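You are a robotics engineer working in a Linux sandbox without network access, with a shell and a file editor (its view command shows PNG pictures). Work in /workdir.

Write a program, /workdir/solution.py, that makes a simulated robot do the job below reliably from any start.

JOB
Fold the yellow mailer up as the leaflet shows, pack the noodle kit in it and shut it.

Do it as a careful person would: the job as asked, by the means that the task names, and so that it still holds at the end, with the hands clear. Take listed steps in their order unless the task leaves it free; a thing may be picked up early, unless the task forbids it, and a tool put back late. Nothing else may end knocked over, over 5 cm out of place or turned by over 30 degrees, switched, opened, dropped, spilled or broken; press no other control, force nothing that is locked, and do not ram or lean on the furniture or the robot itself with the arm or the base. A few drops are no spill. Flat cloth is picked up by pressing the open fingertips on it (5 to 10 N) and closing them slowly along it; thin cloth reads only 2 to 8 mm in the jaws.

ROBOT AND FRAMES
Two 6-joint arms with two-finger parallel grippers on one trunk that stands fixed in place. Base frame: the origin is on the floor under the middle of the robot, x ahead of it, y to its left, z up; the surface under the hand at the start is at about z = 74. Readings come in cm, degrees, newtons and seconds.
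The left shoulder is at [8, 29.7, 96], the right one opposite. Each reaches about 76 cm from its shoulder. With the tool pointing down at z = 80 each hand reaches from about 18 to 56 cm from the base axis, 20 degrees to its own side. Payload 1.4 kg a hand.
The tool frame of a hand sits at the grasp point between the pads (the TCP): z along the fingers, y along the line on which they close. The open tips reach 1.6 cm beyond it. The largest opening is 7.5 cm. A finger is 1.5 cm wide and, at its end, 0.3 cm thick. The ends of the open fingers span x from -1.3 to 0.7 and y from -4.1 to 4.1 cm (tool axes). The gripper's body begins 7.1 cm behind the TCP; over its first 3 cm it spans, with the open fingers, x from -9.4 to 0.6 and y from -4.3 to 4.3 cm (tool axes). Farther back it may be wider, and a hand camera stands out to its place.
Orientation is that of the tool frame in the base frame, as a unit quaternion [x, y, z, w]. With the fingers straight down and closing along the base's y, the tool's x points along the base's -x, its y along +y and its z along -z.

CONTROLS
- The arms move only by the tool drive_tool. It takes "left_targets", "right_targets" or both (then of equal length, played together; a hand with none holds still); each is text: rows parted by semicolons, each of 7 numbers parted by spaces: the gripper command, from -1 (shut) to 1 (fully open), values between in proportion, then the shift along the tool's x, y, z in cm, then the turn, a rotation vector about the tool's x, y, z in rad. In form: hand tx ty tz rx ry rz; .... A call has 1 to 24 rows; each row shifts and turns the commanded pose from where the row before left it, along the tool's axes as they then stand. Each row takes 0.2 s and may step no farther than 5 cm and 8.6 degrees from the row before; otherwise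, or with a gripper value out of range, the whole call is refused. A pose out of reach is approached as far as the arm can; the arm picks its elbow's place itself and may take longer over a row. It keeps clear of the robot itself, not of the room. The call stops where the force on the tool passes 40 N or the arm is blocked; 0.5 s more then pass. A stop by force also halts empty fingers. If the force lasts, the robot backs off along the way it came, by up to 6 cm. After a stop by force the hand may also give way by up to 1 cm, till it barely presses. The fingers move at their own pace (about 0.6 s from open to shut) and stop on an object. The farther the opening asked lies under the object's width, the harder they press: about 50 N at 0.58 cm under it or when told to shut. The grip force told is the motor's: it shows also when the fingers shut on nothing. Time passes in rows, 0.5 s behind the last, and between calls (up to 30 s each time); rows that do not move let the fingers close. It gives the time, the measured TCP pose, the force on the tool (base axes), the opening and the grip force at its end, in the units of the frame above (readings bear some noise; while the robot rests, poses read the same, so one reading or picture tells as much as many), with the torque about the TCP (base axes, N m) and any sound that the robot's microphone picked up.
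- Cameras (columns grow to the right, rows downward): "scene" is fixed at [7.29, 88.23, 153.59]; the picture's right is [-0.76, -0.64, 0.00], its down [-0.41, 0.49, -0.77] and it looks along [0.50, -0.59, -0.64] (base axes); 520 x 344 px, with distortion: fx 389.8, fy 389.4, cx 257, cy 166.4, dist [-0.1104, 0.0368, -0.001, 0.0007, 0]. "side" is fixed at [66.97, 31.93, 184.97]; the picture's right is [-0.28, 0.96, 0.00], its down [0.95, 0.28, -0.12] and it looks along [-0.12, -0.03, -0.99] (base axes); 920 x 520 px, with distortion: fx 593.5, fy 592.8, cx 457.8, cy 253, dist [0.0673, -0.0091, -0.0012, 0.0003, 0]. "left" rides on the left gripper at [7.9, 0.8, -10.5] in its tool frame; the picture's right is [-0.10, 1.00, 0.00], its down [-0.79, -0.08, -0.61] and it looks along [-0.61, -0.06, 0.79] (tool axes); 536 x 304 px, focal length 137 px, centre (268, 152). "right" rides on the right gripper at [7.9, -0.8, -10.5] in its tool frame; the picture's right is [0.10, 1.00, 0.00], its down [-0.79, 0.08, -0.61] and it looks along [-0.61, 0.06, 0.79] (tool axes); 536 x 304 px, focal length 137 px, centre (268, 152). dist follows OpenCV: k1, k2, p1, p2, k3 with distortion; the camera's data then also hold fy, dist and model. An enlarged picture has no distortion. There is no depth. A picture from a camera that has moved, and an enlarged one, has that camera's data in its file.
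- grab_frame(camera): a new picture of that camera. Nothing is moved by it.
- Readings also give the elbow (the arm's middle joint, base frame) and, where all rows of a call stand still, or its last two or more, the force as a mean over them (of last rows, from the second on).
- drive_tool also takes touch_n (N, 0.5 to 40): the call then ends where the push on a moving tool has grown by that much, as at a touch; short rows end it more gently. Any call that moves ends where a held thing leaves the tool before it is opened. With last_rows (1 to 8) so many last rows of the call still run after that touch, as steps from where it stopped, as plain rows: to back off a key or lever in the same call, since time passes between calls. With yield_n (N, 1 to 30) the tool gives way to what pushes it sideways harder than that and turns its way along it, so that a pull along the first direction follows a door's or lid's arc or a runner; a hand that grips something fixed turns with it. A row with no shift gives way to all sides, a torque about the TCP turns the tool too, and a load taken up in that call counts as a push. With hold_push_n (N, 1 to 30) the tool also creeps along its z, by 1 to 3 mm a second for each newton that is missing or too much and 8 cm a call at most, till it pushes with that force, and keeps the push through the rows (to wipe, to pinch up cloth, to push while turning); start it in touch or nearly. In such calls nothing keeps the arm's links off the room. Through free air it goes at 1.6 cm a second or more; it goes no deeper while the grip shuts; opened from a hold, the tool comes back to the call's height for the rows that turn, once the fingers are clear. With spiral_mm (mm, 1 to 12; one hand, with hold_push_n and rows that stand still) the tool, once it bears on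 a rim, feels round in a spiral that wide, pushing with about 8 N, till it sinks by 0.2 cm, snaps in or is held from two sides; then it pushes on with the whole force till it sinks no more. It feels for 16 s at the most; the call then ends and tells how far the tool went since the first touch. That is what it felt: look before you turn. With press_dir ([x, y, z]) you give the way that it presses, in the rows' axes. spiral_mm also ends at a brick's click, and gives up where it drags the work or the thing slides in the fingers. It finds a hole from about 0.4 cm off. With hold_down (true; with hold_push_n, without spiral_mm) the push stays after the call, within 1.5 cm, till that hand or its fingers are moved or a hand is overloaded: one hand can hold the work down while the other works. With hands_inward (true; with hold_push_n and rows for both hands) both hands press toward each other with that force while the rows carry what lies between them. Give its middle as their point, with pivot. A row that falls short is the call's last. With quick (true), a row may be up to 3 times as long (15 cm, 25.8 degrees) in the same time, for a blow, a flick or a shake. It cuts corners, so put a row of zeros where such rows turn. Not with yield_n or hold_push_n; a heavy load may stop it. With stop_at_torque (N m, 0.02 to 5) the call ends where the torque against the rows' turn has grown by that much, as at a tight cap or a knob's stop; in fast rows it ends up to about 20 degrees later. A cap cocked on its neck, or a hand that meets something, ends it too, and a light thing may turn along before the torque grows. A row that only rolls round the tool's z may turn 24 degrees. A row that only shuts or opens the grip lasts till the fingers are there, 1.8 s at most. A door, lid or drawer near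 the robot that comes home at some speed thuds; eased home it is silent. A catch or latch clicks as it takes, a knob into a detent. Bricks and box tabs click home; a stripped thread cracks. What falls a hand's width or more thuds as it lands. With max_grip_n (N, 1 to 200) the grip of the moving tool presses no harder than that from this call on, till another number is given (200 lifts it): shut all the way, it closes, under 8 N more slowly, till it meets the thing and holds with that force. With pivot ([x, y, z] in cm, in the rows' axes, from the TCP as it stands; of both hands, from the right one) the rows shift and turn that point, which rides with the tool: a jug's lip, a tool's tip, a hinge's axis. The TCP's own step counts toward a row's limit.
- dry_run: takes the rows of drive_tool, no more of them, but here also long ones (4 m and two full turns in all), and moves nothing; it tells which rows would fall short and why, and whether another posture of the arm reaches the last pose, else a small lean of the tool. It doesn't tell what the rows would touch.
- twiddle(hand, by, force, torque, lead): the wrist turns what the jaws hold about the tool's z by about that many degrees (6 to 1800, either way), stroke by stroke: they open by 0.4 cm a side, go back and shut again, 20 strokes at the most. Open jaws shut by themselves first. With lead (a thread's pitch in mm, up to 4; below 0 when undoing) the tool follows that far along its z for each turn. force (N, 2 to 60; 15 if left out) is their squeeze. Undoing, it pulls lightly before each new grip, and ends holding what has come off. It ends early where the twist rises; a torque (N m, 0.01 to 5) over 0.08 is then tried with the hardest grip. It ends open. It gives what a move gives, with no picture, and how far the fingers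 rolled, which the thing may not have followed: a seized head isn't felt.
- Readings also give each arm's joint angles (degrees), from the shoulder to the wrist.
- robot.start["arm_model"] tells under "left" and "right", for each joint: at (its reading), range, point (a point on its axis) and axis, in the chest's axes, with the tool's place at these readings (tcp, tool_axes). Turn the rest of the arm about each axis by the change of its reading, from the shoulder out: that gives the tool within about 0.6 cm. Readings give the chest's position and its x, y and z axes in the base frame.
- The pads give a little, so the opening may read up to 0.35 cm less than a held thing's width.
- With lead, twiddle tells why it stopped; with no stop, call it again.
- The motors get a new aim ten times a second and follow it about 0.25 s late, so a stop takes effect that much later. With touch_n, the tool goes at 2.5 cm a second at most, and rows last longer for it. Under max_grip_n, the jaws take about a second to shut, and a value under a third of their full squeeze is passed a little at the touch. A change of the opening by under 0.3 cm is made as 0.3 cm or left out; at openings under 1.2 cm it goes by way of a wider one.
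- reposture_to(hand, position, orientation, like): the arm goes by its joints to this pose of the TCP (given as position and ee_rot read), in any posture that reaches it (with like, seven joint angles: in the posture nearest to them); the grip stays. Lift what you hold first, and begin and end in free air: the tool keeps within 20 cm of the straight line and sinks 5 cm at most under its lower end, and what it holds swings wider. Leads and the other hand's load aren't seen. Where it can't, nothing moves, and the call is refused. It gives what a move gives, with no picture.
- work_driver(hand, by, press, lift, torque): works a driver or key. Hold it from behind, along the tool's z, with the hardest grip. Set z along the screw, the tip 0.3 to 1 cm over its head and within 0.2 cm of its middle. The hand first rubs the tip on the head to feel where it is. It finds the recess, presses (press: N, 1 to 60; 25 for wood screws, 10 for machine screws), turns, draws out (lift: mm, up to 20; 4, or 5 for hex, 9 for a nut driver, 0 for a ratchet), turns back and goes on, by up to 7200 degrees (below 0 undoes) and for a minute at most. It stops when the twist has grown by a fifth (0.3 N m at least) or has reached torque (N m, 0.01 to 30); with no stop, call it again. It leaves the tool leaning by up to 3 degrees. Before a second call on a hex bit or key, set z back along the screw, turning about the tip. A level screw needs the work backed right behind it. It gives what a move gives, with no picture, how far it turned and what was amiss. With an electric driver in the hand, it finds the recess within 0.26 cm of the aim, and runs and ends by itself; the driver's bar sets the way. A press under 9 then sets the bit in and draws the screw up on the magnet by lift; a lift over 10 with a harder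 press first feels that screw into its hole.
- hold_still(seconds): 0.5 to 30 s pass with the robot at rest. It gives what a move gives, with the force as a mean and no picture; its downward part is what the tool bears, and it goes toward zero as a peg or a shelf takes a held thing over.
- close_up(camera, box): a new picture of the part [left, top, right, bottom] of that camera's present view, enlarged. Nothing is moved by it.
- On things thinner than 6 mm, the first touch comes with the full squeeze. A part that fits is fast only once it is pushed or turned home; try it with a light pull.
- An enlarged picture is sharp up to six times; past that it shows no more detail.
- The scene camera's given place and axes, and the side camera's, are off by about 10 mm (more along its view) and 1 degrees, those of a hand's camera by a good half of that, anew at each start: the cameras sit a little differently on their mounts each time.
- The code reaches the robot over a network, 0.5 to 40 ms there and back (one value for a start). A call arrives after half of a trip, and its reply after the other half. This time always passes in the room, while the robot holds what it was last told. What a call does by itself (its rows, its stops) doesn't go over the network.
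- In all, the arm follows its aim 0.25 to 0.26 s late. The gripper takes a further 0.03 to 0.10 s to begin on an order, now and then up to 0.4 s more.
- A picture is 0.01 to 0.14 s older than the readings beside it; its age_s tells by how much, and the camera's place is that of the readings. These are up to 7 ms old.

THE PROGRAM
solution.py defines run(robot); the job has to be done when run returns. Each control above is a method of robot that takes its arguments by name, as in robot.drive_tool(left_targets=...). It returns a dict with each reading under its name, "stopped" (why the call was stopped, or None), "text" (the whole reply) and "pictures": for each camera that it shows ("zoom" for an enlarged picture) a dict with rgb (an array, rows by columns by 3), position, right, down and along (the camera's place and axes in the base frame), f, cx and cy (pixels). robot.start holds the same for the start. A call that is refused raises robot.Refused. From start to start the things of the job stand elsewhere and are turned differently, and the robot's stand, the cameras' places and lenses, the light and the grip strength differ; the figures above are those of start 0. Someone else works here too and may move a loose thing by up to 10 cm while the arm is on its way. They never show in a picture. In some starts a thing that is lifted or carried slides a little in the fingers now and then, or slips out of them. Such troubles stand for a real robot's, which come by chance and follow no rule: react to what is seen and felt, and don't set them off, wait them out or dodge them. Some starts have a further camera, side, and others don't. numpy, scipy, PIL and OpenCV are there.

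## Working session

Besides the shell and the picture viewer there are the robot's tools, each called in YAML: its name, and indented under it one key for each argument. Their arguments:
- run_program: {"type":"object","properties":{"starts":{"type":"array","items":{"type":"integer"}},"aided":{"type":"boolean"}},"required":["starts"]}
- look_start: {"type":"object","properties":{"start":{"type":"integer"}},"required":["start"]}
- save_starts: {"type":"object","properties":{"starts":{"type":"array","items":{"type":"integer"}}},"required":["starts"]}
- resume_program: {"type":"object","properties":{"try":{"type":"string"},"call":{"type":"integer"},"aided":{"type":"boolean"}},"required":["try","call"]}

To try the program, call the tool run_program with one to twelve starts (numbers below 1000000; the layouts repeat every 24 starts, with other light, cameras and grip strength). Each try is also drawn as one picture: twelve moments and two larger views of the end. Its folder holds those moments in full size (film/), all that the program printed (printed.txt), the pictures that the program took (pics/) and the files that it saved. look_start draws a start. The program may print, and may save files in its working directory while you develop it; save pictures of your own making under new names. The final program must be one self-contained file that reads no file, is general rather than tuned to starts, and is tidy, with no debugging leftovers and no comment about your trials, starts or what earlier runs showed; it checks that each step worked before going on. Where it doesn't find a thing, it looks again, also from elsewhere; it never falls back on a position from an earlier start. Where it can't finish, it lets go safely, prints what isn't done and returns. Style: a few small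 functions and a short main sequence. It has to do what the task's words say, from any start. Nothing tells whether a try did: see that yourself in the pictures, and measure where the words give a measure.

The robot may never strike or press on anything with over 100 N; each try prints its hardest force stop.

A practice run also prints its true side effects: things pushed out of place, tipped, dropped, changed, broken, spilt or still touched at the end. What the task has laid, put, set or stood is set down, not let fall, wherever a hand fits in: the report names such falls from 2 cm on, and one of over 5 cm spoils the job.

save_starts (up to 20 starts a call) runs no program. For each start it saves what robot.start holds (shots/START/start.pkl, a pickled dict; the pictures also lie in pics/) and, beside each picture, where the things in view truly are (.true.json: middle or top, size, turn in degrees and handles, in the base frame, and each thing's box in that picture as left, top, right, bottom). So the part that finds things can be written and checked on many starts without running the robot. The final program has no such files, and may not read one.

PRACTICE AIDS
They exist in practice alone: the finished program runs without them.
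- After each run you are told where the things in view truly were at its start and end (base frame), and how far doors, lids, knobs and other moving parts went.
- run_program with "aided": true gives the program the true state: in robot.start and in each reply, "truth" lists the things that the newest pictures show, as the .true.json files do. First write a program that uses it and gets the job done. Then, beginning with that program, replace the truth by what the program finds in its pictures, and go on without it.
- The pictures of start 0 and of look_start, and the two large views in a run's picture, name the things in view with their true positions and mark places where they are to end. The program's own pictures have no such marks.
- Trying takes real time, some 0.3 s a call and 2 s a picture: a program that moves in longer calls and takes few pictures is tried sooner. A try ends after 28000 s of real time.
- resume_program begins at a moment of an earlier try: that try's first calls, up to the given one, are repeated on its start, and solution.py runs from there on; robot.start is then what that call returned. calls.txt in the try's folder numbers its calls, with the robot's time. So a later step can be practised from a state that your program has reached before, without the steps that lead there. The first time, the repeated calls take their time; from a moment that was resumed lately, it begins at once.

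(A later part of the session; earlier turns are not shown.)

run_program:
  starts: [69,2,7,10,16,18,32,38]
  aided: true

```text
start 69: the program ran to its end; ended at 113 s after 57 calls; force stops 0; side effects: none; picture: runs/157_start69/film.png
truly, at the start (base frame, cm): yellow mailer middle [44.4, -7.2, 74.1], turned -38.0 degrees; noodle kit middle [38.6, -31.6, 75.9], turned 46.0 degrees; yellow mailer inside top [44.7, -6.9, 74.2], turned -38.0 degrees; yellow mailer left inner wall middle [28.4, 5.2, 74.1], turned to 0.0 degrees (shut 90.0, open 0.0); yellow mailer left wall top middle [31.0, 3.2, 74.1], turned to 0.0 degrees (shut 90.0, open 0.0); yellow mailer left outer wall middle [33.6, 1.1, 74.1], turned to 0.0 degrees (shut 90.0, open 0.0); yellow mailer left front ear middle [28.0, -6.6, 74.1], turned to -0.0 degrees (shut 90.0, open 0.0); yellow mailer left back ear middle [39.8, 8.5, 74.1], turned to 0.0 degrees (shut 90.0, open 0.0); yellow mailer front wall middle [38.5, -14.9, 74.1], turned to 0.0 degrees (shut 90.0, open 0.0); yellow mailer right front ear middle [49.1, -22.9, 74.1], turned to -0.0 degrees (shut 90.0, open 0.0); yellow mailer back wall middle [50.4, 0.4, 74.1], turned to -0.0 degrees (shut 90.0, open 0.0); yellow mailer left lid wing middle [46.8, 15.6, 74.1], turned to 0.0 degrees (shut 90.0, open 0.0); yellow mailer right outer wall middle [55.2, -15.6, 74.1], turned to 0.0 degrees (shut 90.0, open 0.0); yellow mailer right wall top middle [57.9, -17.7, 74.1], turned to 0.0 degrees (shut 90.0, open 0.0); yellow mailer lid middle [56.2, 8.0, 74.1], turned to 0.0 degrees (shut 90.0, open 0.0); yellow mailer right inner wall middle [60.5, -19.7, 74.1], turned to 0.0 degrees (shut 90.0, open 0.0)
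truly, at the end (base frame, cm): yellow mailer middle [44.4, -7.2, 74.1], turned -38.0 degrees; noodle kit middle [38.6, -31.6, 75.9], turned 46.0 degrees; yellow mailer inside top [44.7, -6.9, 74.2], turned -38.0 degrees; yellow mailer front wall middle [38.5, -14.9, 74.1], turned to 0.0 degrees (shut 90.0, open 0.0); yellow mailer right front ear middle [49.1, -22.9, 74.1], turned to -0.0 degrees (shut 90.0, open 0.0); yellow mailer left front ear middle [28.0, -6.6, 74.1], turned to -0.0 degrees (shut 90.0, open 0.0); yellow mailer right outer wall middle [55.2, -15.6, 74.1], turned to 0.0 degrees (shut 90.0, open 0.0); yellow mailer right wall top middle [57.9, -17.7, 74.1], turned to 0.0 degrees (shut 90.0, open 0.0); yellow mailer left outer wall middle [33.6, 1.1, 74.1], turned to 0.0 degrees (shut 90.0, open 0.0); yellow mailer right inner wall middle [60.5, -19.7, 74.1], turned to 0.0 degrees (shut 90.0, open 0.0); yellow mailer left wall top middle [31.0, 3.2, 74.1], turned to 0.0 degrees (shut 90.0, open 0.0); yellow mailer back wall middle [50.4, 0.4, 74.1], turned to -0.0 degrees (shut 90.0, open 0.0); yellow mailer left inner wall middle [28.4, 5.2, 74.1], turned to 0.0 degrees (shut 90.0, open 0.0); yellow mailer right back ear middle [60.8, -7.9, 74.1], turned to 0.0 degrees (shut 90.0, open 0.0); yellow mailer left back ear middle [39.8, 8.5, 74.1], turned to 0.0 degrees (shut 90.0, open 0.0); yellow mailer left lid wing middle [46.8, 15.6, 74.1], turned to 0.0 degrees (shut 90.0, open 0.0)
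truly, parts that move: yellow mailer left inner wall turns from 90 (shut) to 0 (open) degrees: 0 at the start, 0 to 0 on the way, 0 at the end; yellow mailer left wall top turns from 90 (shut) to 0 (open) degrees: 0 at the start, 0 to 0 on the way, 0 at the end; yellow mailer left outer wall turns from 90 (shut) to 0 (open) degrees: 0 at the start, 0 to 0 on the way, 0 at the end; yellow mailer left front ear turns from 90 (shut) to 0 (open) degrees: -0 at the start, -0 to -0 on the way, -0 at the end; yellow mailer left back ear turns from 90 (shut) to 0 (open) degrees: 0 at the start, 0 to 0 on the way, 0 at the end; yellow mailer front wall turns from 90 (shut) to 0 (open) degrees: 0 at the start, 0 to 0 on the way, 0 at the end; yellow mailer right front ear turns from 90 (shut) to 0 (open) degrees: -0 at the start, -0 to -0 on the way, -0 at the end; yellow mailer back wall turns from 90 (shut) to 0 (open) degrees: -0 at the start, -0 to -0 on the way, -0 at the end

start 2: the program ran to its end; ended at 111 s after 58 calls; force stops 0; side effects: none; picture: runs/157_start2/film.png
truly, at the start (base frame, cm): yellow mailer middle [46.1, 30.6, 74.1], turned 26.0 degrees; noodle kit middle [48.4, -11.9, 75.9], turned -155.0 degrees; yellow mailer inside top [45.9, 31.0, 74.2], turned 26.0 degrees; yellow mailer left back ear middle [29.9, 33.5, 74.1], turned to 0.0 degrees (shut 90.0, open 0.0); yellow mailer left wall top middle [30.7, 23.3, 74.1], turned to -0.0 degrees (shut 90.0, open 0.0); yellow mailer left inner wall middle [27.8, 21.8, 74.1], turned to -0.0 degrees (shut 90.0, open 0.0); yellow mailer left outer wall middle [33.7, 24.7, 74.1], turned to -0.0 degrees (shut 90.0, open 0.0); yellow mailer left lid wing middle [26.7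, 43.0, 74.1], turned to 0.0 degrees (shut 90.0, open 0.0); yellow mailer left front ear middle [38.2, 16.3, 74.1], turned to -0.0 degrees (shut 90.0, open 0.0); yellow mailer back wall middle [41.9, 39.4, 74.1], turned to -0.0 degrees (shut 90.0, open 0.0); yellow mailer lid middle [37.7, 48.0, 74.1], turned to 0.0 degrees (shut 90.0, open 0.0); yellow mailer front wall middle [50.3, 21.9, 74.1], turned to 0.0 degrees (shut 90.0, open 0.0); yellow mailer tuck flap middle [33.7, 56.4, 74.1], turned to 0.0 degrees (shut 90.0, open 0.0); yellow mailer right back ear middle [53.9, 45.0, 74.1], turned to 0.0 degrees (shut 90.0, open 0.0); yellow mailer right lid wing middle [48.5, 53.5, 74.1], turned to 0.0 degrees (shut 90.0, open 0.0); yellow mailer right outer wall middle [58.4, 36.6, 74.1], turned to 0.0 degrees (shut 90.0, open 0.0)
truly, at the end (base frame, cm): yellow mailer middle [46.1, 30.6, 74.1], turned 26.0 degrees; noodle kit middle [48.4, -11.9, 75.9], turned -155.0 degrees; yellow mailer inside top [45.9, 31.0, 74.2], turned 26.0 degrees; yellow mailer left lid wing middle [26.7, 43.0, 74.1], turned to 0.0 degrees (shut 90.0, open 0.0); yellow mailer left back ear middle [29.9, 33.5, 74.1], turned to 0.0 degrees (shut 90.0, open 0.0); yellow mailer lid middle [37.7, 48.0, 74.1], turned to 0.0 degrees (shut 90.0, open 0.0); yellow mailer tuck flap middle [33.7, 56.4, 74.1], turned to 0.0 degrees (shut 90.0, open 0.0); yellow mailer back wall middle [41.9, 39.4, 74.1], turned to -0.0 degrees (shut 90.0, open 0.0); yellow mailer left outer wall middle [33.7, 24.7, 74.1], turned to -0.0 degrees (shut 90.0, open 0.0); yellow mailer left wall top middle [30.7, 23.3, 74.1], turned to -0.0 degrees (shut 90.0, open 0.0); yellow mailer left inner wall middle [27.8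, 21.8, 74.1], turned to -0.0 degrees (shut 90.0, open 0.0); yellow mailer right lid wing middle [48.5, 53.5, 74.1], turned to 0.0 degrees (shut 90.0, open 0.0); yellow mailer right back ear middle [53.9, 45.0, 74.1], turned to 0.0 degrees (shut 90.0, open 0.0); yellow mailer left front ear middle [38.2, 16.3, 74.1], turned to -0.0 degrees (shut 90.0, open 0.0); yellow mailer front wall middle [50.3, 21.9, 74.1], turned to 0.0 degrees (shut 90.0, open 0.0); yellow mailer right outer wall middle [58.4, 36.6, 74.1], turned to 0.0 degrees (shut 90.0, open 0.0)
truly, parts that move: yellow mailer left back ear turns from 90 (shut) to 0 (open) degrees: 0 at the start, 0 to 0 on the way, 0 at the end; yellow mailer left wall top turns from 90 (shut) to 0 (open) degrees: -0 at the start, -0 to -0 on the way, -0 at the end; yellow mailer left inner wall turns from 90 (shut) to 0 (open) degrees: -0 at the start, -0 to -0 on the way, -0 at the end; yellow mailer left outer wall turns from 90 (shut) to 0 (open) degrees: -0 at the start, -0 to -0 on the way, -0 at the end; yellow mailer left lid wing turns from 90 (shut) to 0 (open) degrees: 0 at the start, 0 to 0 on the way, 0 at the end; yellow mailer left front ear turns from 90 (shut) to 0 (open) degrees: -0 at the start, -0 to -0 on the way, -0 at the end; yellow mailer back wall turns from 90 (shut) to 0 (open) degrees: -0 at the start, -0 to -0 on the way, -0 at the end; yellow mailer lid turns from 90 (shut) to 0 (open) degrees: 0 at the start, 0 to 0 on the way, 0 at the end

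start 7: the program ran to its end; ended at 113 s after 59 calls; force stops 0; side effects: none; picture: runs/157_start7/film.png
truly, at the start (base frame, cm): yellow mailer middle [45.9, 27.1, 74.1], turned -62.0 degrees; noodle kit middle [55.8, -16.2, 75.9], turned -62.0 degrees; yellow mailer inside top [46.2, 27.2, 74.2], turned -62.0 degrees; yellow mailer left front ear middle [31.1, 34.3, 74.1], turned to -0.0 degrees (shut 90.0, open 0.0); yellow mailer front wall middle [37.3, 22.5, 74.1], turned to 0.0 degrees (shut 90.0, open 0.0); yellow mailer left outer wall middle [39.4, 39.1, 74.1], turned to 0.0 degrees (shut 90.0, open 0.0); yellow mailer left wall top middle [37.8, 42.1, 74.1], turned to 0.0 degrees (shut 90.0, open 0.0); yellow mailer left inner wall middle [36.2, 45.0, 74.1], turned to 0.0 degrees (shut 90.0, open 0.0); yellow mailer right front ear middle [43.7, 10.8, 74.1], turned to -0.0 degrees (shut 90.0, open 0.0); yellow mailer left back ear middle [48.0, 43.3, 74.1], turned to 0.0 degrees (shut 90.0, open 0.0); yellow mailer back wall middle [54.4, 31.7, 74.1], turned to -0.0 degrees (shut 90.0, open 0.0); yellow mailer right outer wall middle [52.3, 15.0, 74.1], turned to 0.0 degrees (shut 90.0, open 0.0); yellow mailer right wall top middle [53.9, 12.1, 74.1], turned to 0.0 degrees (shut 90.0, open 0.0); yellow mailer right inner wall middle [55.5, 9.2, 74.1], turned to 0.0 degrees (shut 90.0, open 0.0); yellow mailer right back ear middle [60.6, 19.9, 74.1], turned to 0.0 degrees (shut 90.0, open 0.0); yellow mailer left lid wing middle [57.3, 47.0, 74.1], turned to 0.0 degrees (shut 90.0, open 0.0)
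truly, at the end (base frame, cm): yellow mailer middle [45.9, 27.1, 74.1], turned -62.0 degrees; noodle kit middle [55.8, -16.2, 75.9], turned -62.0 degrees; yellow mailer inside top [46.2, 27.2, 74.2], turned -62.0 degrees; yellow mailer left front ear middle [31.1, 34.3, 74.1], turned to -0.0 degrees (shut 90.0, open 0.0); yellow mailer left inner wall middle [36.2, 45.0, 74.1], turned to 0.0 degrees (shut 90.0, open 0.0); yellow mailer left wall top middle [37.8, 42.1, 74.1], turned to 0.0 degrees (shut 90.0, open 0.0); yellow mailer left outer wall middle [39.4, 39.1, 74.1], turned to 0.0 degrees (shut 90.0, open 0.0); yellow mailer front wall middle [37.3, 22.5, 74.1], turned to 0.0 degrees (shut 90.0, open 0.0); yellow mailer left back ear middle [48.0, 43.3, 74.1], turned to 0.0 degrees (shut 90.0, open 0.0); yellow mailer back wall middle [54.4, 31.7, 74.1], turned to -0.0 degrees (shut 90.0, open 0.0); yellow mailer left lid wing middle [57.3, 47.0, 74.1], turned to 0.0 degrees (shut 90.0, open 0.0); yellow mailer right front ear middle [43.7, 10.8, 74.1], turned to -0.0 degrees (shut 90.0, open 0.0); yellow mailer right inner wall middle [55.5, 9.2, 74.1], turned to 0.0 degrees (shut 90.0, open 0.0); yellow mailer right outer wall middle [52.3, 15.0, 74.1], turned to 0.0 degrees (shut 90.0, open 0.0); yellow mailer lid middle [62.8, 36.2, 74.1], turned to 0.0 degrees (shut 90.0, open 0.0); yellow mailer right wall top middle [53.9, 12.1, 74.1], turned to 0.0 degrees (shut 90.0, open 0.0)
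truly, parts that move: yellow mailer left front ear turns from 90 (shut) to 0 (open) degrees: -0 at the start, -0 to -0 on the way, -0 at the end; yellow mailer front wall turns from 90 (shut) to 0 (open) degrees: 0 at the start, 0 to 0 on the way, 0 at the end; yellow mailer left outer wall turns from 90 (shut) to 0 (open) degrees: 0 at the start, 0 to 0 on the way, 0 at the end; yellow mailer left wall top turns from 90 (shut) to 0 (open) degrees: 0 at the start, 0 to 0 on the way, 0 at the end; yellow mailer left inner wall turns from 90 (shut) to 0 (open) degrees: 0 at the start, 0 to 0 on the way, 0 at the end; yellow mailer right front ear turns from 90 (shut) to 0 (open) degrees: -0 at the start, -0 to -0 on the way, -0 at the end; yellow mailer left back ear turns from 90 (shut) to 0 (open) degrees: 0 at the start, 0 to 0 on the way, 0 at the end; yellow mailer back wall turns from 90 (shut) to 0 (open) degrees: -0 at the start, -0 to -0 on the way, -0 at the end

start 10: the program ran to its end; ended at 114 s after 57 calls; force stops 0; side effects: none; picture: runs/157_start10/film.png
truly, at the start (base frame, cm): yellow mailer middle [37.1, 2.7, 74.1], turned -106.0 degrees; noodle kit middle [67.0, -23.2, 75.9], turned 130.0 degrees; yellow mailer inside top [37.5, 2.6, 74.2], turned -106.0 degrees; yellow mailer right inner wall middle [31.6, -16.9, 74.1], turned to 0.0 degrees (shut 90.0, open 0.0); yellow mailer right wall top middle [32.5, -13.7, 74.1], turned to 0.0 degrees (shut 90.0, open 0.0); yellow mailer right back ear middle [42.7, -12.7, 74.1], turned to 0.0 degrees (shut 90.0, open 0.0); yellow mailer right outer wall middle [33.4, -10.5, 74.1], turned to 0.0 degrees (shut 90.0, open 0.0); yellow mailer left front ear middle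 [31.5, 18.1, 74.1], turned to -0.0 degrees (shut 90.0, open 0.0); yellow mailer front wall middle [27.8, 5.3, 74.1], turned to 0.0 degrees (shut 90.0, open 0.0); yellow mailer left outer wall middle [40.8, 15.9, 74.1], turned to 0.0 degrees (shut 90.0, open 0.0); yellow mailer left wall top middle [41.7, 19.1, 74.1], turned to 0.0 degrees (shut 90.0, open 0.0); yellow mailer right lid wing middle [52.6, -14.3, 74.1], turned to 0.0 degrees (shut 90.0, open 0.0); yellow mailer left inner wall middle [42.6, 22.3, 74.1], turned to 0.0 degrees (shut 90.0, open 0.0); yellow mailer right front ear middle [24.3, -7.5, 74.1], turned to -0.0 degrees (shut 90.0, open 0.0); yellow mailer left back ear middle [49.9, 12.9, 74.1], turned to 0.0 degrees (shut 90.0, open 0.0); yellow mailer back wall middle [46.4, 0.1, 74.1], turned to -0.0 degrees (shut 90.0, open 0.0)
truly, at the end (base frame, cm): yellow mailer middle [37.1, 2.7, 74.1], turned -106.0 degrees; noodle kit middle [67.0, -23.2, 75.9], turned 130.0 degrees; yellow mailer inside top [37.5, 2.6, 74.2], turned -106.0 degrees; yellow mailer right outer wall middle [33.4, -10.5, 74.1], turned to 0.0 degrees (shut 90.0, open 0.0); yellow mailer right front ear middle [24.3, -7.5, 74.1], turned to -0.0 degrees (shut 90.0, open 0.0); yellow mailer right wall top middle [32.5, -13.7, 74.1], turned to 0.0 degrees (shut 90.0, open 0.0); yellow mailer right inner wall middle [31.6, -16.9, 74.1], turned to 0.0 degrees (shut 90.0, open 0.0); yellow mailer front wall middle [27.8, 5.3, 74.1], turned to 0.0 degrees (shut 90.0, open 0.0); yellow mailer right back ear middle [42.7, -12.7, 74.1], turned to 0.0 degrees (shut 90.0, open 0.0); yellow mailer back wall middle [46.4, 0.1, 74.1], turned to -0.0 degrees (shut 90.0, open 0.0);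 yellow mailer right lid wing middle [52.6, -14.3, 74.1], turned to 0.0 degrees (shut 90.0, open 0.0); yellow mailer left outer wall middle [40.8, 15.9, 74.1], turned to 0.0 degrees (shut 90.0, open 0.0); yellow mailer left front ear middle [31.5, 18.1, 74.1], turned to -0.0 degrees (shut 90.0, open 0.0); yellow mailer lid middle [55.6, -2.5, 74.1], turned to 0.0 degrees (shut 90.0, open 0.0); yellow mailer left back ear middle [49.9, 12.9, 74.1], turned to 0.0 degrees (shut 90.0, open 0.0); yellow mailer left wall top middle [41.7, 19.1, 74.1], turned to 0.0 degrees (shut 90.0, open 0.0)
truly, parts that move: yellow mailer right inner wall turns from 90 (shut) to 0 (open) degrees: 0 at the start, 0 to 0 on the way, 0 at the end; yellow mailer right wall top turns from 90 (shut) to 0 (open) degrees: 0 at the start, 0 to 0 on the way, 0 at the end; yellow mailer right back ear turns from 90 (shut) to 0 (open) degrees: 0 at the start, 0 to 0 on the way, 0 at the end; yellow mailer right outer wall turns from 90 (shut) to 0 (open) degrees: 0 at the start, 0 to 0 on the way, 0 at the end; yellow mailer left front ear turns from 90 (shut) to 0 (open) degrees: -0 at the start, -0 to -0 on the way, -0 at the end; yellow mailer front wall turns from 90 (shut) to 0 (open) degrees: 0 at the start, 0 to 0 on the way, 0 at the end; yellow mailer left outer wall turns from 90 (shut) to 0 (open) degrees: 0 at the start, 0 to 0 on the way, 0 at the end; yellow mailer left wall top turns from 90 (shut) to 0 (open) degrees: 0 at the start, 0 to 0 on the way, 0 at the end

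start 16: the program ran to its end; ended at 116 s after 58 calls; force stops 0; side effects: none; picture: runs/157_start16/film.png
truly, at the start (base frame, cm): yellow mailer middle [40.9, 16.6, 74.1], turned -71.0 degrees; noodle kit middle [43.7, -33.7, 75.9], turned 136.0 degrees; yellow mailer inside top [41.3, 16.8, 74.2], turned -71.0 degrees; yellow mailer front wall middle [31.8, 13.4, 74.1], turned to 0.0 degrees (shut 90.0, open 0.0); yellow mailer right front ear middle [36.4, 0.9, 74.1], turned to -0.0 degrees (shut 90.0, open 0.0); yellow mailer left front ear middle [27.5, 26.0, 74.1], turned to -0.0 degrees (shut 90.0, open 0.0); yellow mailer right outer wall middle [45.5, 3.7, 74.1], turned to 0.0 degrees (shut 90.0, open 0.0); yellow mailer left outer wall middle [36.4, 29.5, 74.1], turned to 0.0 degrees (shut 90.0, open 0.0); yellow mailer right wall top middle [46.6, 0.6, 74.1], turned to 0.0 degrees (shut 90.0, open 0.0); yellow mailer left wall top middle [35.3, 32.7, 74.1], turned to 0.0 degrees (shut 90.0, open 0.0); yellow mailer back wall middle [50.1, 19.8, 74.1], turned to -0.0 degrees (shut 90.0, open 0.0); yellow mailer right inner wall middle [47.7, -2.5, 74.1], turned to 0.0 degrees (shut 90.0, open 0.0); yellow mailer left inner wall middle [34.2, 35.8, 74.1], turned to 0.0 degrees (shut 90.0, open 0.0); yellow mailer right back ear middle [54.4, 7.2, 74.1], turned to 0.0 degrees (shut 90.0, open 0.0); yellow mailer left back ear middle [45.5, 32.3, 74.1], turned to 0.0 degrees (shut 90.0, open 0.0); yellow mailer lid middle [59.1, 23.0, 74.1], turned to 0.0 degrees (shut 90.0, open 0.0)
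truly, at the end (base frame, cm): yellow mailer middle [40.9, 16.6, 74.1], turned -71.0 degrees; noodle kit middle [43.7, -33.7, 75.9], turned 136.0 degrees; yellow mailer inside top [41.3, 16.8, 74.2], turned -71.0 degrees; yellow mailer left inner wall middle [34.2, 35.8, 74.1], turned to 0.0 degrees (shut 90.0, open 0.0); yellow mailer left wall top middle [35.3, 32.7, 74.1], turned to 0.0 degrees (shut 90.0, open 0.0); yellow mailer left front ear middle [27.5, 26.0, 74.1], turned to -0.0 degrees (shut 90.0, open 0.0); yellow mailer left outer wall middle [36.4, 29.5, 74.1], turned to 0.0 degrees (shut 90.0, open 0.0); yellow mailer right inner wall middle [47.7, -2.5, 74.1], turned to 0.0 degrees (shut 90.0, open 0.0); yellow mailer right front ear middle [36.4, 0.9, 74.1], turned to -0.0 degrees (shut 90.0, open 0.0); yellow mailer left back ear middle [45.5, 32.3, 74.1], turned to 0.0 degrees (shut 90.0, open 0.0); yellow mailer right wall top middle [46.6, 0.6, 74.1], turned to 0.0 degrees (shut 90.0, open 0.0); yellow mailer right outer wall middle [45.5, 3.7, 74.1], turned to 0.0 degrees (shut 90.0, open 0.0); yellow mailer front wall middle [31.8, 13.4, 74.1], turned to 0.0 degrees (shut 90.0, open 0.0); yellow mailer left lid wing middle [55.3, 34.5, 74.1], turned to 0.0 degrees (shut 90.0, open 0.0); yellow mailer back wall middle [50.1, 19.8, 74.1], turned to -0.0 degrees (shut 90.0, open 0.0); yellow mailer right back ear middle [54.4, 7.2, 74.1], turned to 0.0 degrees (shut 90.0, open 0.0)
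truly, parts that move: yellow mailer front wall turns from 90 (shut) to 0 (open) degrees: 0 at the start, 0 to 0 on the way, 0 at the end; yellow mailer right front ear turns from 90 (shut) to 0 (open) degrees: -0 at the start, -0 to -0 on the way, -0 at the end; yellow mailer left front ear turns from 90 (shut) to 0 (open) degrees: -0 at the start, -0 to -0 on the way, -0 at the end; yellow mailer right outer wall turns from 90 (shut) to 0 (open) degrees: 0 at the start, 0 to 0 on the way, 0 at the end; yellow mailer left outer wall turns from 90 (shut) to 0 (open) degrees: 0 at the start, 0 to 0 on the way, 0 at the end; yellow mailer right wall top turns from 90 (shut) to 0 (open) degrees: 0 at the start, 0 to 0 on the way, 0 at the end; yellow mailer left wall top turns from 90 (shut) to 0 (open) degrees: 0 at the start, 0 to 0 on the way, 0 at the end; yellow mailer back wall turns from 90 (shut) to 0 (open) degrees: -0 at the start, -0 to -0 on the way, -0 at the end

start 18: the program ran to its end; ended at 116 s after 58 calls; force stops 0; side effects: none; picture: runs/157_start18/film.png
truly, at the start (base frame, cm): yellow mailer middle [41.1, 21.1, 74.1], turned -108.0 degrees; noodle kit middle [53.3, -15.8, 75.9], turned -18.0 degrees; yellow mailer inside top [41.5, 21.0, 74.2], turned -108.0 degrees; yellow mailer front wall middle [31.9, 24.0, 74.1], turned to 0.0 degrees (shut 90.0, open 0.0); yellow mailer left front ear middle [36.0, 36.7, 74.1], turned to -0.0 degrees (shut 90.0, open 0.0); yellow mailer left outer wall middle [45.2, 34.1, 74.1], turned to 0.0 degrees (shut 90.0, open 0.0); yellow mailer left wall top middle [46.2, 37.3, 74.1], turned to 0.0 degrees (shut 90.0, open 0.0); yellow mailer right front ear middle [28.0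, 11.3, 74.1], turned to -0.0 degrees (shut 90.0, open 0.0); yellow mailer back wall middle [50.3, 18.2, 74.1], turned to -0.0 degrees (shut 90.0, open 0.0); yellow mailer right outer wall middle [37.0, 8.0, 74.1], turned to 0.0 degrees (shut 90.0, open 0.0); yellow mailer left inner wall middle [47.2, 40.5, 74.1], turned to 0.0 degrees (shut 90.0, open 0.0); yellow mailer left back ear middle [54.2, 30.9, 74.1], turned to 0.0 degrees (shut 90.0, open 0.0); yellow mailer right wall top middle [35.9, 4.9, 74.1], turned to 0.0 degrees (shut 90.0, open 0.0); yellow mailer right back ear middle [46.2, 5.5, 74.1], turned to 0.0 degrees (shut 90.0, open 0.0); yellow mailer right inner wall middle [35.0, 1.7, 74.1], turned to 0.0 degrees (shut 90.0, open 0.0); yellow mailer lid middle [59.5, 15.3, 74.1], turned to 0.0 degrees (shut 90.0, open 0.0)
truly, at the end (base frame, cm): yellow mailer middle [41.1, 21.1, 74.1], turned -108.0 degrees; noodle kit middle [53.3, -15.8, 75.9], turned -18.0 degrees; yellow mailer inside top [41.5, 21.0, 74.2], turned -108.0 degrees; yellow mailer left front ear middle [36.0, 36.7, 74.1], turned to -0.0 degrees (shut 90.0, open 0.0); yellow mailer front wall middle [31.9, 24.0, 74.1], turned to 0.0 degrees (shut 90.0, open 0.0); yellow mailer left outer wall middle [45.2, 34.1, 74.1], turned to 0.0 degrees (shut 90.0, open 0.0); yellow mailer left wall top middle [46.2, 37.3, 74.1], turned to 0.0 degrees (shut 90.0, open 0.0); yellow mailer left inner wall middle [47.2, 40.5, 74.1], turned to 0.0 degrees (shut 90.0, open 0.0); yellow mailer right inner wall middle [35.0, 1.7, 74.1], turned to 0.0 degrees (shut 90.0, open 0.0); yellow mailer right wall top middle [35.9, 4.9, 74.1], turned to 0.0 degrees (shut 90.0, open 0.0); yellow mailer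 right back ear middle [46.2, 5.5, 74.1], turned to 0.0 degrees (shut 90.0, open 0.0); yellow mailer right outer wall middle [37.0, 8.0, 74.1], turned to 0.0 degrees (shut 90.0, open 0.0); yellow mailer right front ear middle [28.0, 11.3, 74.1], turned to -0.0 degrees (shut 90.0, open 0.0); yellow mailer left back ear middle [54.2, 30.9, 74.1], turned to 0.0 degrees (shut 90.0, open 0.0); yellow mailer right lid wing middle [56.1, 3.6, 74.1], turned to 0.0 degrees (shut 90.0, open 0.0); yellow mailer back wall middle [50.3, 18.2, 74.1], turned to -0.0 degrees (shut 90.0, open 0.0)
truly, parts that move: yellow mailer front wall turns from 90 (shut) to 0 (open) degrees: 0 at the start, 0 to 0 on the way, 0 at the end; yellow mailer left front ear turns from 90 (shut) to 0 (open) degrees: -0 at the start, -0 to -0 on the way, -0 at the end; yellow mailer left outer wall turns from 90 (shut) to 0 (open) degrees: 0 at the start, 0 to 0 on the way, 0 at the end; yellow mailer left wall top turns from 90 (shut) to 0 (open) degrees: 0 at the start, 0 to 0 on the way, 0 at the end; yellow mailer right front ear turns from 90 (shut) to 0 (open) degrees: -0 at the start, -0 to -0 on the way, -0 at the end; yellow mailer back wall turns from 90 (shut) to 0 (open) degrees: -0 at the start, -0 to -0 on the way, -0 at the end; yellow mailer right outer wall turns from 90 (shut) to 0 (open) degrees: 0 at the start, 0 to 0 on the way, 0 at the end; yellow mailer left inner wall turns from 90 (shut) to 0 (open) degrees: 0 at the start, 0 to 0 on the way, 0 at the end

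start 32: the program ran to its end; ended at 115 s after 57 calls; force stops 0; side effects: none; picture: runs/157_start32/film.png
truly, at the start (base frame, cm): yellow mailer middle [46.5, 18.0, 74.1], turned -129.0 degrees; noodle kit middle [46.7, -17.4, 75.9], turned 162.0 degrees; yellow mailer inside top [46.8, 17.7, 74.2], turned -129.0 degrees; yellow mailer right front ear middle [30.6, 13.8, 74.1], turned to -0.0 degrees (shut 90.0, open 0.0); yellow mailer front wall middle [39.0, 24.1, 74.1], turned to 0.0 degrees (shut 90.0, open 0.0); yellow mailer right outer wall middle [37.8, 7.4, 74.1], turned to 0.0 degrees (shut 90.0, open 0.0); yellow mailer right wall top middle [35.7, 4.8, 74.1], turned to 0.0 degrees (shut 90.0, open 0.0); yellow mailer right inner wall middle [33.6, 2.3, 74.1], turned to 0.0 degrees (shut 90.0, open 0.0); yellow mailer right back ear middle [45.4, 1.6, 74.1], turned to 0.0 degrees (shut 90.0, open 0.0); yellow mailer left front ear middle [47.5, 34.3, 74.1], turned to -0.0 degrees (shut 90.0, open 0.0); yellow mailer back wall middle [54.0, 11.8, 74.1], turned to -0.0 degrees (shut 90.0, open 0.0); yellow mailer left outer wall middle [55.2, 28.5, 74.1], turned to 0.0 degrees (shut 90.0, open 0.0); yellow mailer left wall top middle [57.3, 31.1, 74.1], turned to 0.0 degrees (shut 90.0, open 0.0); yellow mailer right lid wing middle [53.9, -3.8, 74.1], turned to 0.0 degrees (shut 90.0, open 0.0); yellow mailer left back ear middle [62.3, 22.2, 74.1], turned to 0.0 degrees (shut 90.0, open 0.0); yellow mailer left inner wall middle [59.4, 33.7, 74.1], turned to 0.0 degrees (shut 90.0, open 0.0)
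truly, at the end (base frame, cm): yellow mailer middle [46.5, 18.0, 74.1], turned -129.0 degrees; noodle kit middle [46.7, -17.4, 75.9], turned 162.0 degrees; yellow mailer inside top [46.8, 17.7, 74.2], turned -129.0 degrees; yellow mailer front wall middle [39.0, 24.1, 74.1], turned to 0.0 degrees (shut 90.0, open 0.0); yellow mailer right inner wall middle [33.6, 2.3, 74.1], turned to 0.0 degrees (shut 90.0, open 0.0); yellow mailer left front ear middle [47.5, 34.3, 74.1], turned to -0.0 degrees (shut 90.0, open 0.0); yellow mailer right back ear middle [45.4, 1.6, 74.1], turned to 0.0 degrees (shut 90.0, open 0.0); yellow mailer right lid wing middle [53.9, -3.8, 74.1], turned to 0.0 degrees (shut 90.0, open 0.0); yellow mailer right wall top middle [35.7, 4.8, 74.1], turned to 0.0 degrees (shut 90.0, open 0.0); yellow mailer right front ear middle [30.6, 13.8, 74.1], turned to -0.0 degrees (shut 90.0, open 0.0); yellow mailer right outer wall middle [37.8, 7.4, 74.1], turned to 0.0 degrees (shut 90.0, open 0.0); yellow mailer left outer wall middle [55.2, 28.5, 74.1], turned to 0.0 degrees (shut 90.0, open 0.0); yellow mailer left wall top middle [57.3, 31.1, 74.1], turned to 0.0 degrees (shut 90.0, open 0.0); yellow mailer left inner wall middle [59.4, 33.7, 74.1], turned to 0.0 degrees (shut 90.0, open 0.0); yellow mailer lid middle [61.4, 5.7, 74.1], turned to 0.0 degrees (shut 90.0, open 0.0); yellow mailer back wall middle [54.0, 11.8, 74.1], turned to -0.0 degrees (shut 90.0, open 0.0)
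truly, parts that move: yellow mailer right front ear turns from 90 (shut) to 0 (open) degrees: -0 at the start, -0 to -0 on the way, -0 at the end; yellow mailer front wall turns from 90 (shut) to 0 (open) degrees: 0 at the start, 0 to 0 on the way, 0 at the end; yellow mailer right outer wall turns from 90 (shut) to 0 (open) degrees: 0 at the start, 0 to 0 on the way, 0 at the end; yellow mailer right wall top turns from 90 (shut) to 0 (open) degrees: 0 at the start, 0 to 0 on the way, 0 at the end; yellow mailer right inner wall turns from 90 (shut) to 0 (open) degrees: 0 at the start, 0 to 0 on the way, 0 at the end; yellow mailer right back ear turns from 90 (shut) to 0 (open) degrees: 0 at the start, 0 to 0 on the way, 0 at the end; yellow mailer left front ear turns from 90 (shut) to 0 (open) degrees: -0 at the start, -0 to -0 on the way, -0 at the end; yellow mailer back wall turns from 90 (shut) to 0 (open) degrees: -0 at the start, -0 to -0 on the way, -0 at the end

start 38: the program ran to its end; ended at 114 s after 58 calls; force stops 0; side effects: none; picture: runs/157_start38/film.png
truly, at the start (base frame, cm): yellow mailer middle [46.1, 30.4, 74.1], turned -142.0 degrees; noodle kit middle [44.3, -13.4, 75.9], turned -52.0 degrees; yellow mailer inside top [46.4, 30.1, 74.2], turned -142.0 degrees; yellow mailer right front ear middle [29.8, 29.8, 74.1], turned to -0.0 degrees (shut 90.0, open 0.0); yellow mailer right wall top middle [32.6, 20.0, 74.1], turned to 0.0 degrees (shut 90.0, open 0.0); yellow mailer right outer wall middle [35.3, 22.0, 74.1], turned to 0.0 degrees (shut 90.0, open 0.0); yellow mailer right inner wall middle [30.0, 18.0, 74.1], turned to 0.0 degrees (shut 90.0, open 0.0); yellow mailer front wall middle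 [40.2, 38.1, 74.1], turned to 0.0 degrees (shut 90.0, open 0.0); yellow mailer right back ear middle [41.4, 14.7, 74.1], turned to 0.0 degrees (shut 90.0, open 0.0); yellow mailer right lid wing middle [48.5, 7.6, 74.1], turned to 0.0 degrees (shut 90.0, open 0.0); yellow mailer back wall middle [52.1, 22.7, 74.1], turned to -0.0 degrees (shut 90.0, open 0.0); yellow mailer left front ear middle [50.8, 46.1, 74.1], turned to -0.0 degrees (shut 90.0, open 0.0); yellow mailer left outer wall middle [57.0, 38.8, 74.1], turned to 0.0 degrees (shut 90.0, open 0.0); yellow mailer lid middle [57.9, 15.2, 74.1], turned to 0.0 degrees (shut 90.0, open 0.0); yellow mailer left wall top middle [59.6, 40.8, 74.1], turned to 0.0 degrees (shut 90.0, open 0.0); yellow mailer tuck flap middle [63.6, 7.8, 74.1], turned to -0.0 degrees (shut 90.0, open 0.0)
truly, at the end (base frame, cm): yellow mailer middle [46.1, 30.4, 74.1], turned -142.0 degrees; noodle kit middle [44.3, -13.4, 75.9], turned -52.0 degrees; yellow mailer inside top [46.4, 30.1, 74.2], turned -142.0 degrees; yellow mailer right front ear middle [29.8, 29.8, 74.1], turned to -0.0 degrees (shut 90.0, open 0.0); yellow mailer front wall middle [40.2, 38.1, 74.1], turned to 0.0 degrees (shut 90.0, open 0.0); yellow mailer right outer wall middle [35.3, 22.0, 74.1], turned to 0.0 degrees (shut 90.0, open 0.0); yellow mailer right wall top middle [32.6, 20.0, 74.1], turned to 0.0 degrees (shut 90.0, open 0.0); yellow mailer right inner wall middle [30.0, 18.0, 74.1], turned to 0.0 degrees (shut 90.0, open 0.0); yellow mailer left front ear middle [50.8, 46.1, 74.1], turned to -0.0 degrees (shut 90.0, open 0.0); yellow mailer right lid wing middle [48.5, 7.6, 74.1], turned to 0.0 degrees (shut 90.0, open 0.0); yellow mailer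 right back ear middle [41.4, 14.7, 74.1], turned to 0.0 degrees (shut 90.0, open 0.0); yellow mailer left outer wall middle [57.0, 38.8, 74.1], turned to 0.0 degrees (shut 90.0, open 0.0); yellow mailer back wall middle [52.1, 22.7, 74.1], turned to -0.0 degrees (shut 90.0, open 0.0); yellow mailer left wall top middle [59.6, 40.8, 74.1], turned to 0.0 degrees (shut 90.0, open 0.0); yellow mailer left inner wall middle [62.2, 42.8, 74.1], turned to 0.0 degrees (shut 90.0, open 0.0); yellow mailer left back ear middle [62.5, 31.0, 74.1], turned to 0.0 degrees (shut 90.0, open 0.0)
truly, parts that move: yellow mailer right front ear turns from 90 (shut) to 0 (open) degrees: -0 at the start, -0 to -0 on the way, -0 at the end; yellow mailer right wall top turns from 90 (shut) to 0 (open) degrees: 0 at the start, 0 to 0 on the way, 0 at the end; yellow mailer right outer wall turns from 90 (shut) to 0 (open) degrees: 0 at the start, 0 to 0 on the way, 0 at the end; yellow mailer right inner wall turns from 90 (shut) to 0 (open) degrees: 0 at the start, 0 to 0 on the way, 0 at the end; yellow mailer front wall turns from 90 (shut) to 0 (open) degrees: 0 at the start, 0 to 0 on the way, 0 at the end; yellow mailer right back ear turns from 90 (shut) to 0 (open) degrees: 0 at the start, 0 to 0 on the way, 0 at the end; yellow mailer right lid wing turns from 90 (shut) to 0 (open) degrees: 0 at the start, 0 to 0 on the way, 0 at the end; yellow mailer back wall turns from 90 (shut) to 0 (open) degrees: -0 at the start, -0 to -0 on the way, -0 at the end
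```

```bash
cd /workdir; tail -30 runs/157_start2/log.txt; ls runs/157_start2; cat src/dev.py; cat exp.py; cat mk.sh final.sh
```

```text
calibrated 0.97 [ 0.1 -0.2  0.1 -3.3 -0.9 -0.1  0.   0.2 -0.  -0.2 -0.4 -0.2] [-0.1  0.2  0.1  2.3 -0.2  1.5 -0.  -0.2 -0.2 -0.2 -0.2  0.3]
== calibrated @58 t=111
Traceback (most recent call last):
  File "solution.py", line 1563, in run
    try: _run(robot)
         ~~~~^^^^^^^
  File "solution.py", line 1442, in run
    attempt(arms, 'the noodle kit is in the way', partial(set_kit_aside, arms), partial(kit_is_aside, arms))
    ~~~~~~~^^^^^^^^^^^^^^^^^^^^^^^^^^^^^^^^^^^^^^^^^^^^^^^^^^^^^^^^^^^^^^^^^^^^^^^^^^^^^^^^^^^^^^^^^^^^^^^^^
  File "solution.py", line 1559, in attempt
    ST['depth']=1;_attempt(arms,what,step,done,TRIES or tries);ST['depth']=0
                                               ^^^^^
NameError: name 'TRIES' is not defined. Did you mean: 'PRIES'?

calls.txt
cp58.pkl
film
film.png
log.txt
pics
printed.txt
solution.py


np.set_printoptions(precision=2,suppress=True,linewidth=200)
import pickle
_LOG=open('log.txt','w')
def note(*a):
    _LOG.write(' '.join(('%.2f'%x if isinstance(x,float) else str(x)) for x in a)+'\n');_LOG.flush()
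VERBOSE=False;TRUTH={};NCALL=[0];QUIET=False
NAMES={'front wall':'front','back wall':'back','tuck flap':'tuck','lid wing':'wing','outer wall':'side','wall top':'rim','inner wall':'liner'}
def myname(n):
    n=n.replace('yellow mailer ','')
    for a,b in NAMES.items(): n=n.replace(a,b)
    return n
def ab(n): return ''.join(w[0].upper() for w in n.split()[:-1])+n.split()[-1][:2]
_call=Arms.call
def _dcall(self,control,**k):
    r=_call(self,control,**k);NCALL[0]+=1
    for t in r.get('truth',[]) or []: TRUTH[myname(t['name'])]=dict(t,at=NCALL[0])
    extra=[l for l in r['text'].split('\n') if not l.startswith(('stops so','stopped in','time','left_','right_','chest','left joints','right joints'))]
    if control in('grab_frame','close_up') and 'heard' in r['text']: note('  !heard in picture',r['text'])
    if control not in('grab_frame','close_up') and (extra or r['stopped']): note('  !#%d'%NCALL[0],r['stopped'] or '',*extra)
    for h in HANDS:
        if control=='drive_tool' and h+'_targets' in k:
            q=np.array(r[h+'_joint angles']);mine=np.degrees(joints(h,self.reading(h)))
            if abs(q[3]-mine[2])>6 or q[3]<30 or VERBOSE=='q': note('  !posture #%d'%NCALL[0],h,q,mine.round())
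    return r
QOFF=0
Arms.call=_dcall
def true_frame():
    m=TRUTH['yellow mailer'];return Frame(m['centre'][0],m['centre'][1],m['yaw'])
LAST={};SIDECAM=[True]
def angles(arms,tag='',cam='side',hands=(),full=False):
    if QUIET or 'truth' not in arms.robot.start: return note(f'#{NCALL[0]} {tag}',*['%s w%.2f'%(h[0],arms.width(h)) for h in hands])
    if cam=='side' and SIDECAM[0]:
        try: r=arms.call('grab_frame',camera=cam)
        except Trouble: SIDECAM[0]=False
    if cam!='side' or not SIDECAM[0]: r=arms.call('grab_frame',camera='scene' if cam=='side' else cam)
    m=TRUTH['yellow mailer']
    now={ab(myname(t['name'])):t['now'] for t in r['truth'] if 'now' in t}
    M=(*m['centre'][:2],m['yaw'],m['tilt']);txt=''
    if 'M' not in LAST or np.abs(np.subtract(M,LAST['M'])).max()>.25 or full: txt='M(%.1f %.1f %d %d) '%M;LAST['M']=M
    for k in sorted(now):
        if abs(now[k]-LAST.get(k,0))>1.5 or (full and abs(now[k])>1.5): txt+=f'{k}={now[k]:.0f} ';LAST[k]=now[k]
    note(f'#{NCALL[0]} {tag}:',txt,*[state(arms,h) for h in hands])
    return true_frame()
def state(arms,h):
    f=true_frame();p=arms.pose(h)[0];s=lambda v,n=1:'('+' '.join('%.*f'%(n,x) for x in v)+')'
    return '| %s%s lag%s F%s'%(h[0],s(f.local(p)),s(arms.lag(h)@f.axes),s(f.axes.T@arms.force(h),0))+(' w%.2f'%arms.width(h) if arms.width(h)>.01 else '')
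def compare(arms,v,folds,share):
    est=dict(zip(folds,v[3:]))
    if 'yellow mailer' not in TRUTH: return note(f'#{NCALL[0]} LOOK %.2f (%.1f %.1f %.0f)'%(share,*v[:3]),*['%s=%.0f'%(ab(n),a) for n,a in est.items()])
    f=true_frame();m=TRUTH['yellow mailer'];old=lambda t:'?' if t['at']<NCALL[0]-3 else ''
    note(f'#{NCALL[0]} LOOK %.2f (%.1f %.1f %.0f) err(%.1f %.1f %.1f)%s'%(share,*v[:3],*(v[:2]-f.place[:2]),wrap(v[2]-f.yaw),old(m)),
         *['%s=%.0f/%.0f%s'%(ab(n),est.get(n,0),t['now'],old(t)) for n,t in sorted(TRUTH.items()) if 'now' in t and (abs(est.get(n,0)-t['now'])>4 or abs(t['now']-LAST.get('L'+n,0))>3)])
    for n,t in TRUTH.items():
        if 'now' in t: LAST['L'+n]=t['now']
CHEAT=False
def keep(m,views,expected):
    if 'yellow mailer' in TRUTH:
        f=true_frame();pickle.dump(dict(views=[(v.name,v.picture,v.reading) for v in views],errors=m.arms.errors,frame=(*m.frame.place[:2],m.frame.yaw),folds=m.folds,expected=expected,
            true=(*f.place[:2],f.yaw),now={n:(t['now'],NCALL[0]-t['at']) for n,t in TRUTH.items() if 'now' in t}),open(f'look{NCALL[0]}.pkl','wb'))
def keep_kit(views,middle,span):
    pickle.dump(dict(views=[(v.name,v.picture,v.reading) for v in views],errors=ST['m'].arms.errors if 'm' in ST else None,middle=middle,span=span,kit=TRUTH.get('noodle kit'),age=NCALL[0]-TRUTH.get('noodle kit',{'at':0})['at'],mailer=TRUTH.get('yellow mailer')),open(f'kit{NCALL[0]}.pkl','wb')) if 'truth' in ST['m'].arms.robot.start else None
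def compare_kit(pose,v,score,area,margin):
    k=TRUTH.get('noodle kit');c=pose[0]+1.9*pose[1][:,2];yaw=np.degrees(np.arctan2(pose[1][1,0],pose[1][0,0]))
    note(f'#{NCALL[0]} KIT',c.round(1),round(yaw),'pitch',round(np.degrees(np.arcsin(-pose[1][2,0]))),'fit',v.round(1),'score %d/%d'%(score,area),*(['err',(c-k['centre']).round(1),round(wrap(2*(yaw-k['yaw']))/2),'tilt',k.get('tilt')] if k else []))
_move=Arms.move_both
def _dmove(self,paths,*a,**k):
    for h,p in paths.items():
        s=[slack(h,x) if x[0][2]<TABLE_Z+25 else 99 for x in p];i=int(np.argmin(s))
        if s[i]<1: note('  !slack #%d'%NCALL[0],h,'%d/%d'%(i,len(p)),round(s[i]),np.degrees(joints(h,p[i])).round(),p[i][0].round())
    return _move(self,paths,*a,**k)
Arms.move_both=_dmove
def sync(arms):
    for h in HANDS: arms.command_afresh(h)
def peek(arms,cam,point,half=24):
    p=arms.call('grab_frame',camera=cam)['pictures'][cam];d=point-vec(*p['position'])
    u=p['cx']+p['f']*(d@p['right'])/(d@p['along']);v=p['cy']+p['f']*(d@p['down'])/(d@p['along'])
    return arms.call('close_up',camera=cam,box=[int(u-half*1.5),int(v-half),int(u+half*1.5),int(v+half)])
def true_kit(arms,cam='right'):
    if 'truth' not in arms.robot.start: return
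    _=arms.call('grab_frame',camera=cam);m=TRUTH['noodle kit'];k=Frame(m['centre'][0],m['centre'][1],m['yaw'])
    note('kit',m['centre'],m['yaw'],m.get('tilt'),'seen' if m['at']==NCALL[0] else 'STALE','local',true_frame().local(k.place),wrap(2*(k.yaw-true_frame().yaw))/2);return k
def checkpoint(mailer,tag):
    """Saves what a resumed run needs."""
    a=mailer.arms;note(f'== {tag} @{NCALL[0]} t={a.reply["time"]:.0f}')
    pickle.dump((a.errors,a.command,a.gap,(*mailer.frame.place[:2],mailer.frame.yaw),mailer.folds),open(f'cp{NCALL[0]}.pkl','wb'))
def restore(robot,table):
    import base64
    after,b64=table[min(table,key=lambda t:abs(t-robot.start['time']))]
    errors,command,gap,f,folds=pickle.loads(base64.b64decode(b64))
    arms=Arms(robot);arms.errors,arms.command,arms.gap=errors,command,gap;m=Mailer(arms,Frame(*f));m.folds=folds;return m,after
TAGS=['calibrated','aside','raise','back','front','right ears','left ears','left up','right up','left side','right side','pack','wings','right wing','left wing','tuck','shut']
ST={'i':0,'from':0,'depth':0};_attempt,_calibrate,_run=attempt,calibrate,run
class Enough(Exception): pass
def calibrate(arms):
    if not RESUME: return _calibrate(arms)
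    m,after=restore(arms.robot,RESUME);arms.errors,arms.command,arms.gap=m.arms.errors,m.arms.command,m.arms.gap
    ST['folds']=m.folds;ST['from']=TAGS.index({'place':'aside'}.get(after,after));return m.frame
def resumed(m):
    m.folds=ST.get('folds',{});ST['m']=m
    if not RESUME: checkpoint(m,'calibrated')
    if 'experiment' in globals(): experiment(m);raise Enough
    return m
def attempt(arms,what,step,done,tries=5):
    if ST['depth']: return _attempt(arms,what,step,done,tries)
    ST['i']+=1
    if ST['i']<=ST['from']: return
    ST['depth']=1;_attempt(arms,what,step,done,TRIES or tries);ST['depth']=0
    checkpoint(ST['m'],TAGS[ST['i']])
    if TAGS[ST['i']]==UNTIL: raise Enough
def run(robot):
    try: _run(robot)
    except Enough: pass
    except Exception:
        import traceback;note(traceback.format_exc())
DROPS=[1]
_lower_into_tray=lower_into_tray
def lower_into_tray(m,hold):
    if not DROPS: return _lower_into_tray(m,hold)
    arms=m.arms;DROPS.pop();along=round(5+(arms.robot.start['left_position'][0]*137.3+arms.robot.start['right_position'][1]*59.1)%14,1);f=m.look(hands=['left'])
    at=lambda a:combined((f.at(a,-.3,8.3),turn(f.x,8)@f.axes),hold)
    arms.move('right',[lifted(arms.aim('right'),max(0,TABLE_Z+8-arms.aim('right')[0][2])),at(24)],step=2)
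    hold=seen_hold(arms,hold)
    note('SLIP at',along)
    arms.move('right',[at(along+1)],step=2)
    arms.move('right',[(*at(along),6.6),at(along-1),(*at(along-2),0)],step=9)
    true_kit(arms,'left');arms.reply['stopped']='left the tool'
    raise Trouble('injected slip')
#!/bin/bash
# usage: mk.sh [UNTIL] [trydir:afterstage ...]   (resumes at the stage that follows afterstage)
cd /workdir; cat src/motion.py src/frame.py src/vision.py src/looks.py src/steps.py src/dev.py exp.py > solution.py
echo "UNTIL='$1'" >> solution.py; shift
python3 - "$@" >> solution.py <<'PY'
import sys,glob,re,base64,os
R={}
for arg in sys.argv[1:]:
    run,after=arg.split(':')
    for d in sorted(glob.glob(f'runs/{run}*')):
        n=len([l for l in open(d+'/calls.txt') if l[0].isdigit()]) ;log=open(d+'/log.txt').read()
        for m in re.finditer(r'== %s @(\d+) t=(\d+)'%after,log):
            R[int(m[2])]=after,base64.b64encode(open(f'{d}/cp{m[1]}.pkl','rb').read()).decode()
            c=[l.split() for l in open(d+'/calls.txt') if l[0].isdigit()]
            base=re.search(r'^BASE (\d+)',log,re.M)
            near=[x[0] for x in c if abs(float(x[1])-int(m[2]))<.6]
            print(d,after,'rel',m[1],'t',m[2],'calls at that time',near,file=sys.stderr)
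print(f'RESUME={R!r}')
PY
python3 -m py_compile solution.py
#!/bin/bash
cd /workdir; cat src/motion.py src/frame.py src/vision.py src/looks.py src/steps.py | grep -v '#dev' > solution.py; python3 -m py_compile solution.py; wc -l solution.py
```

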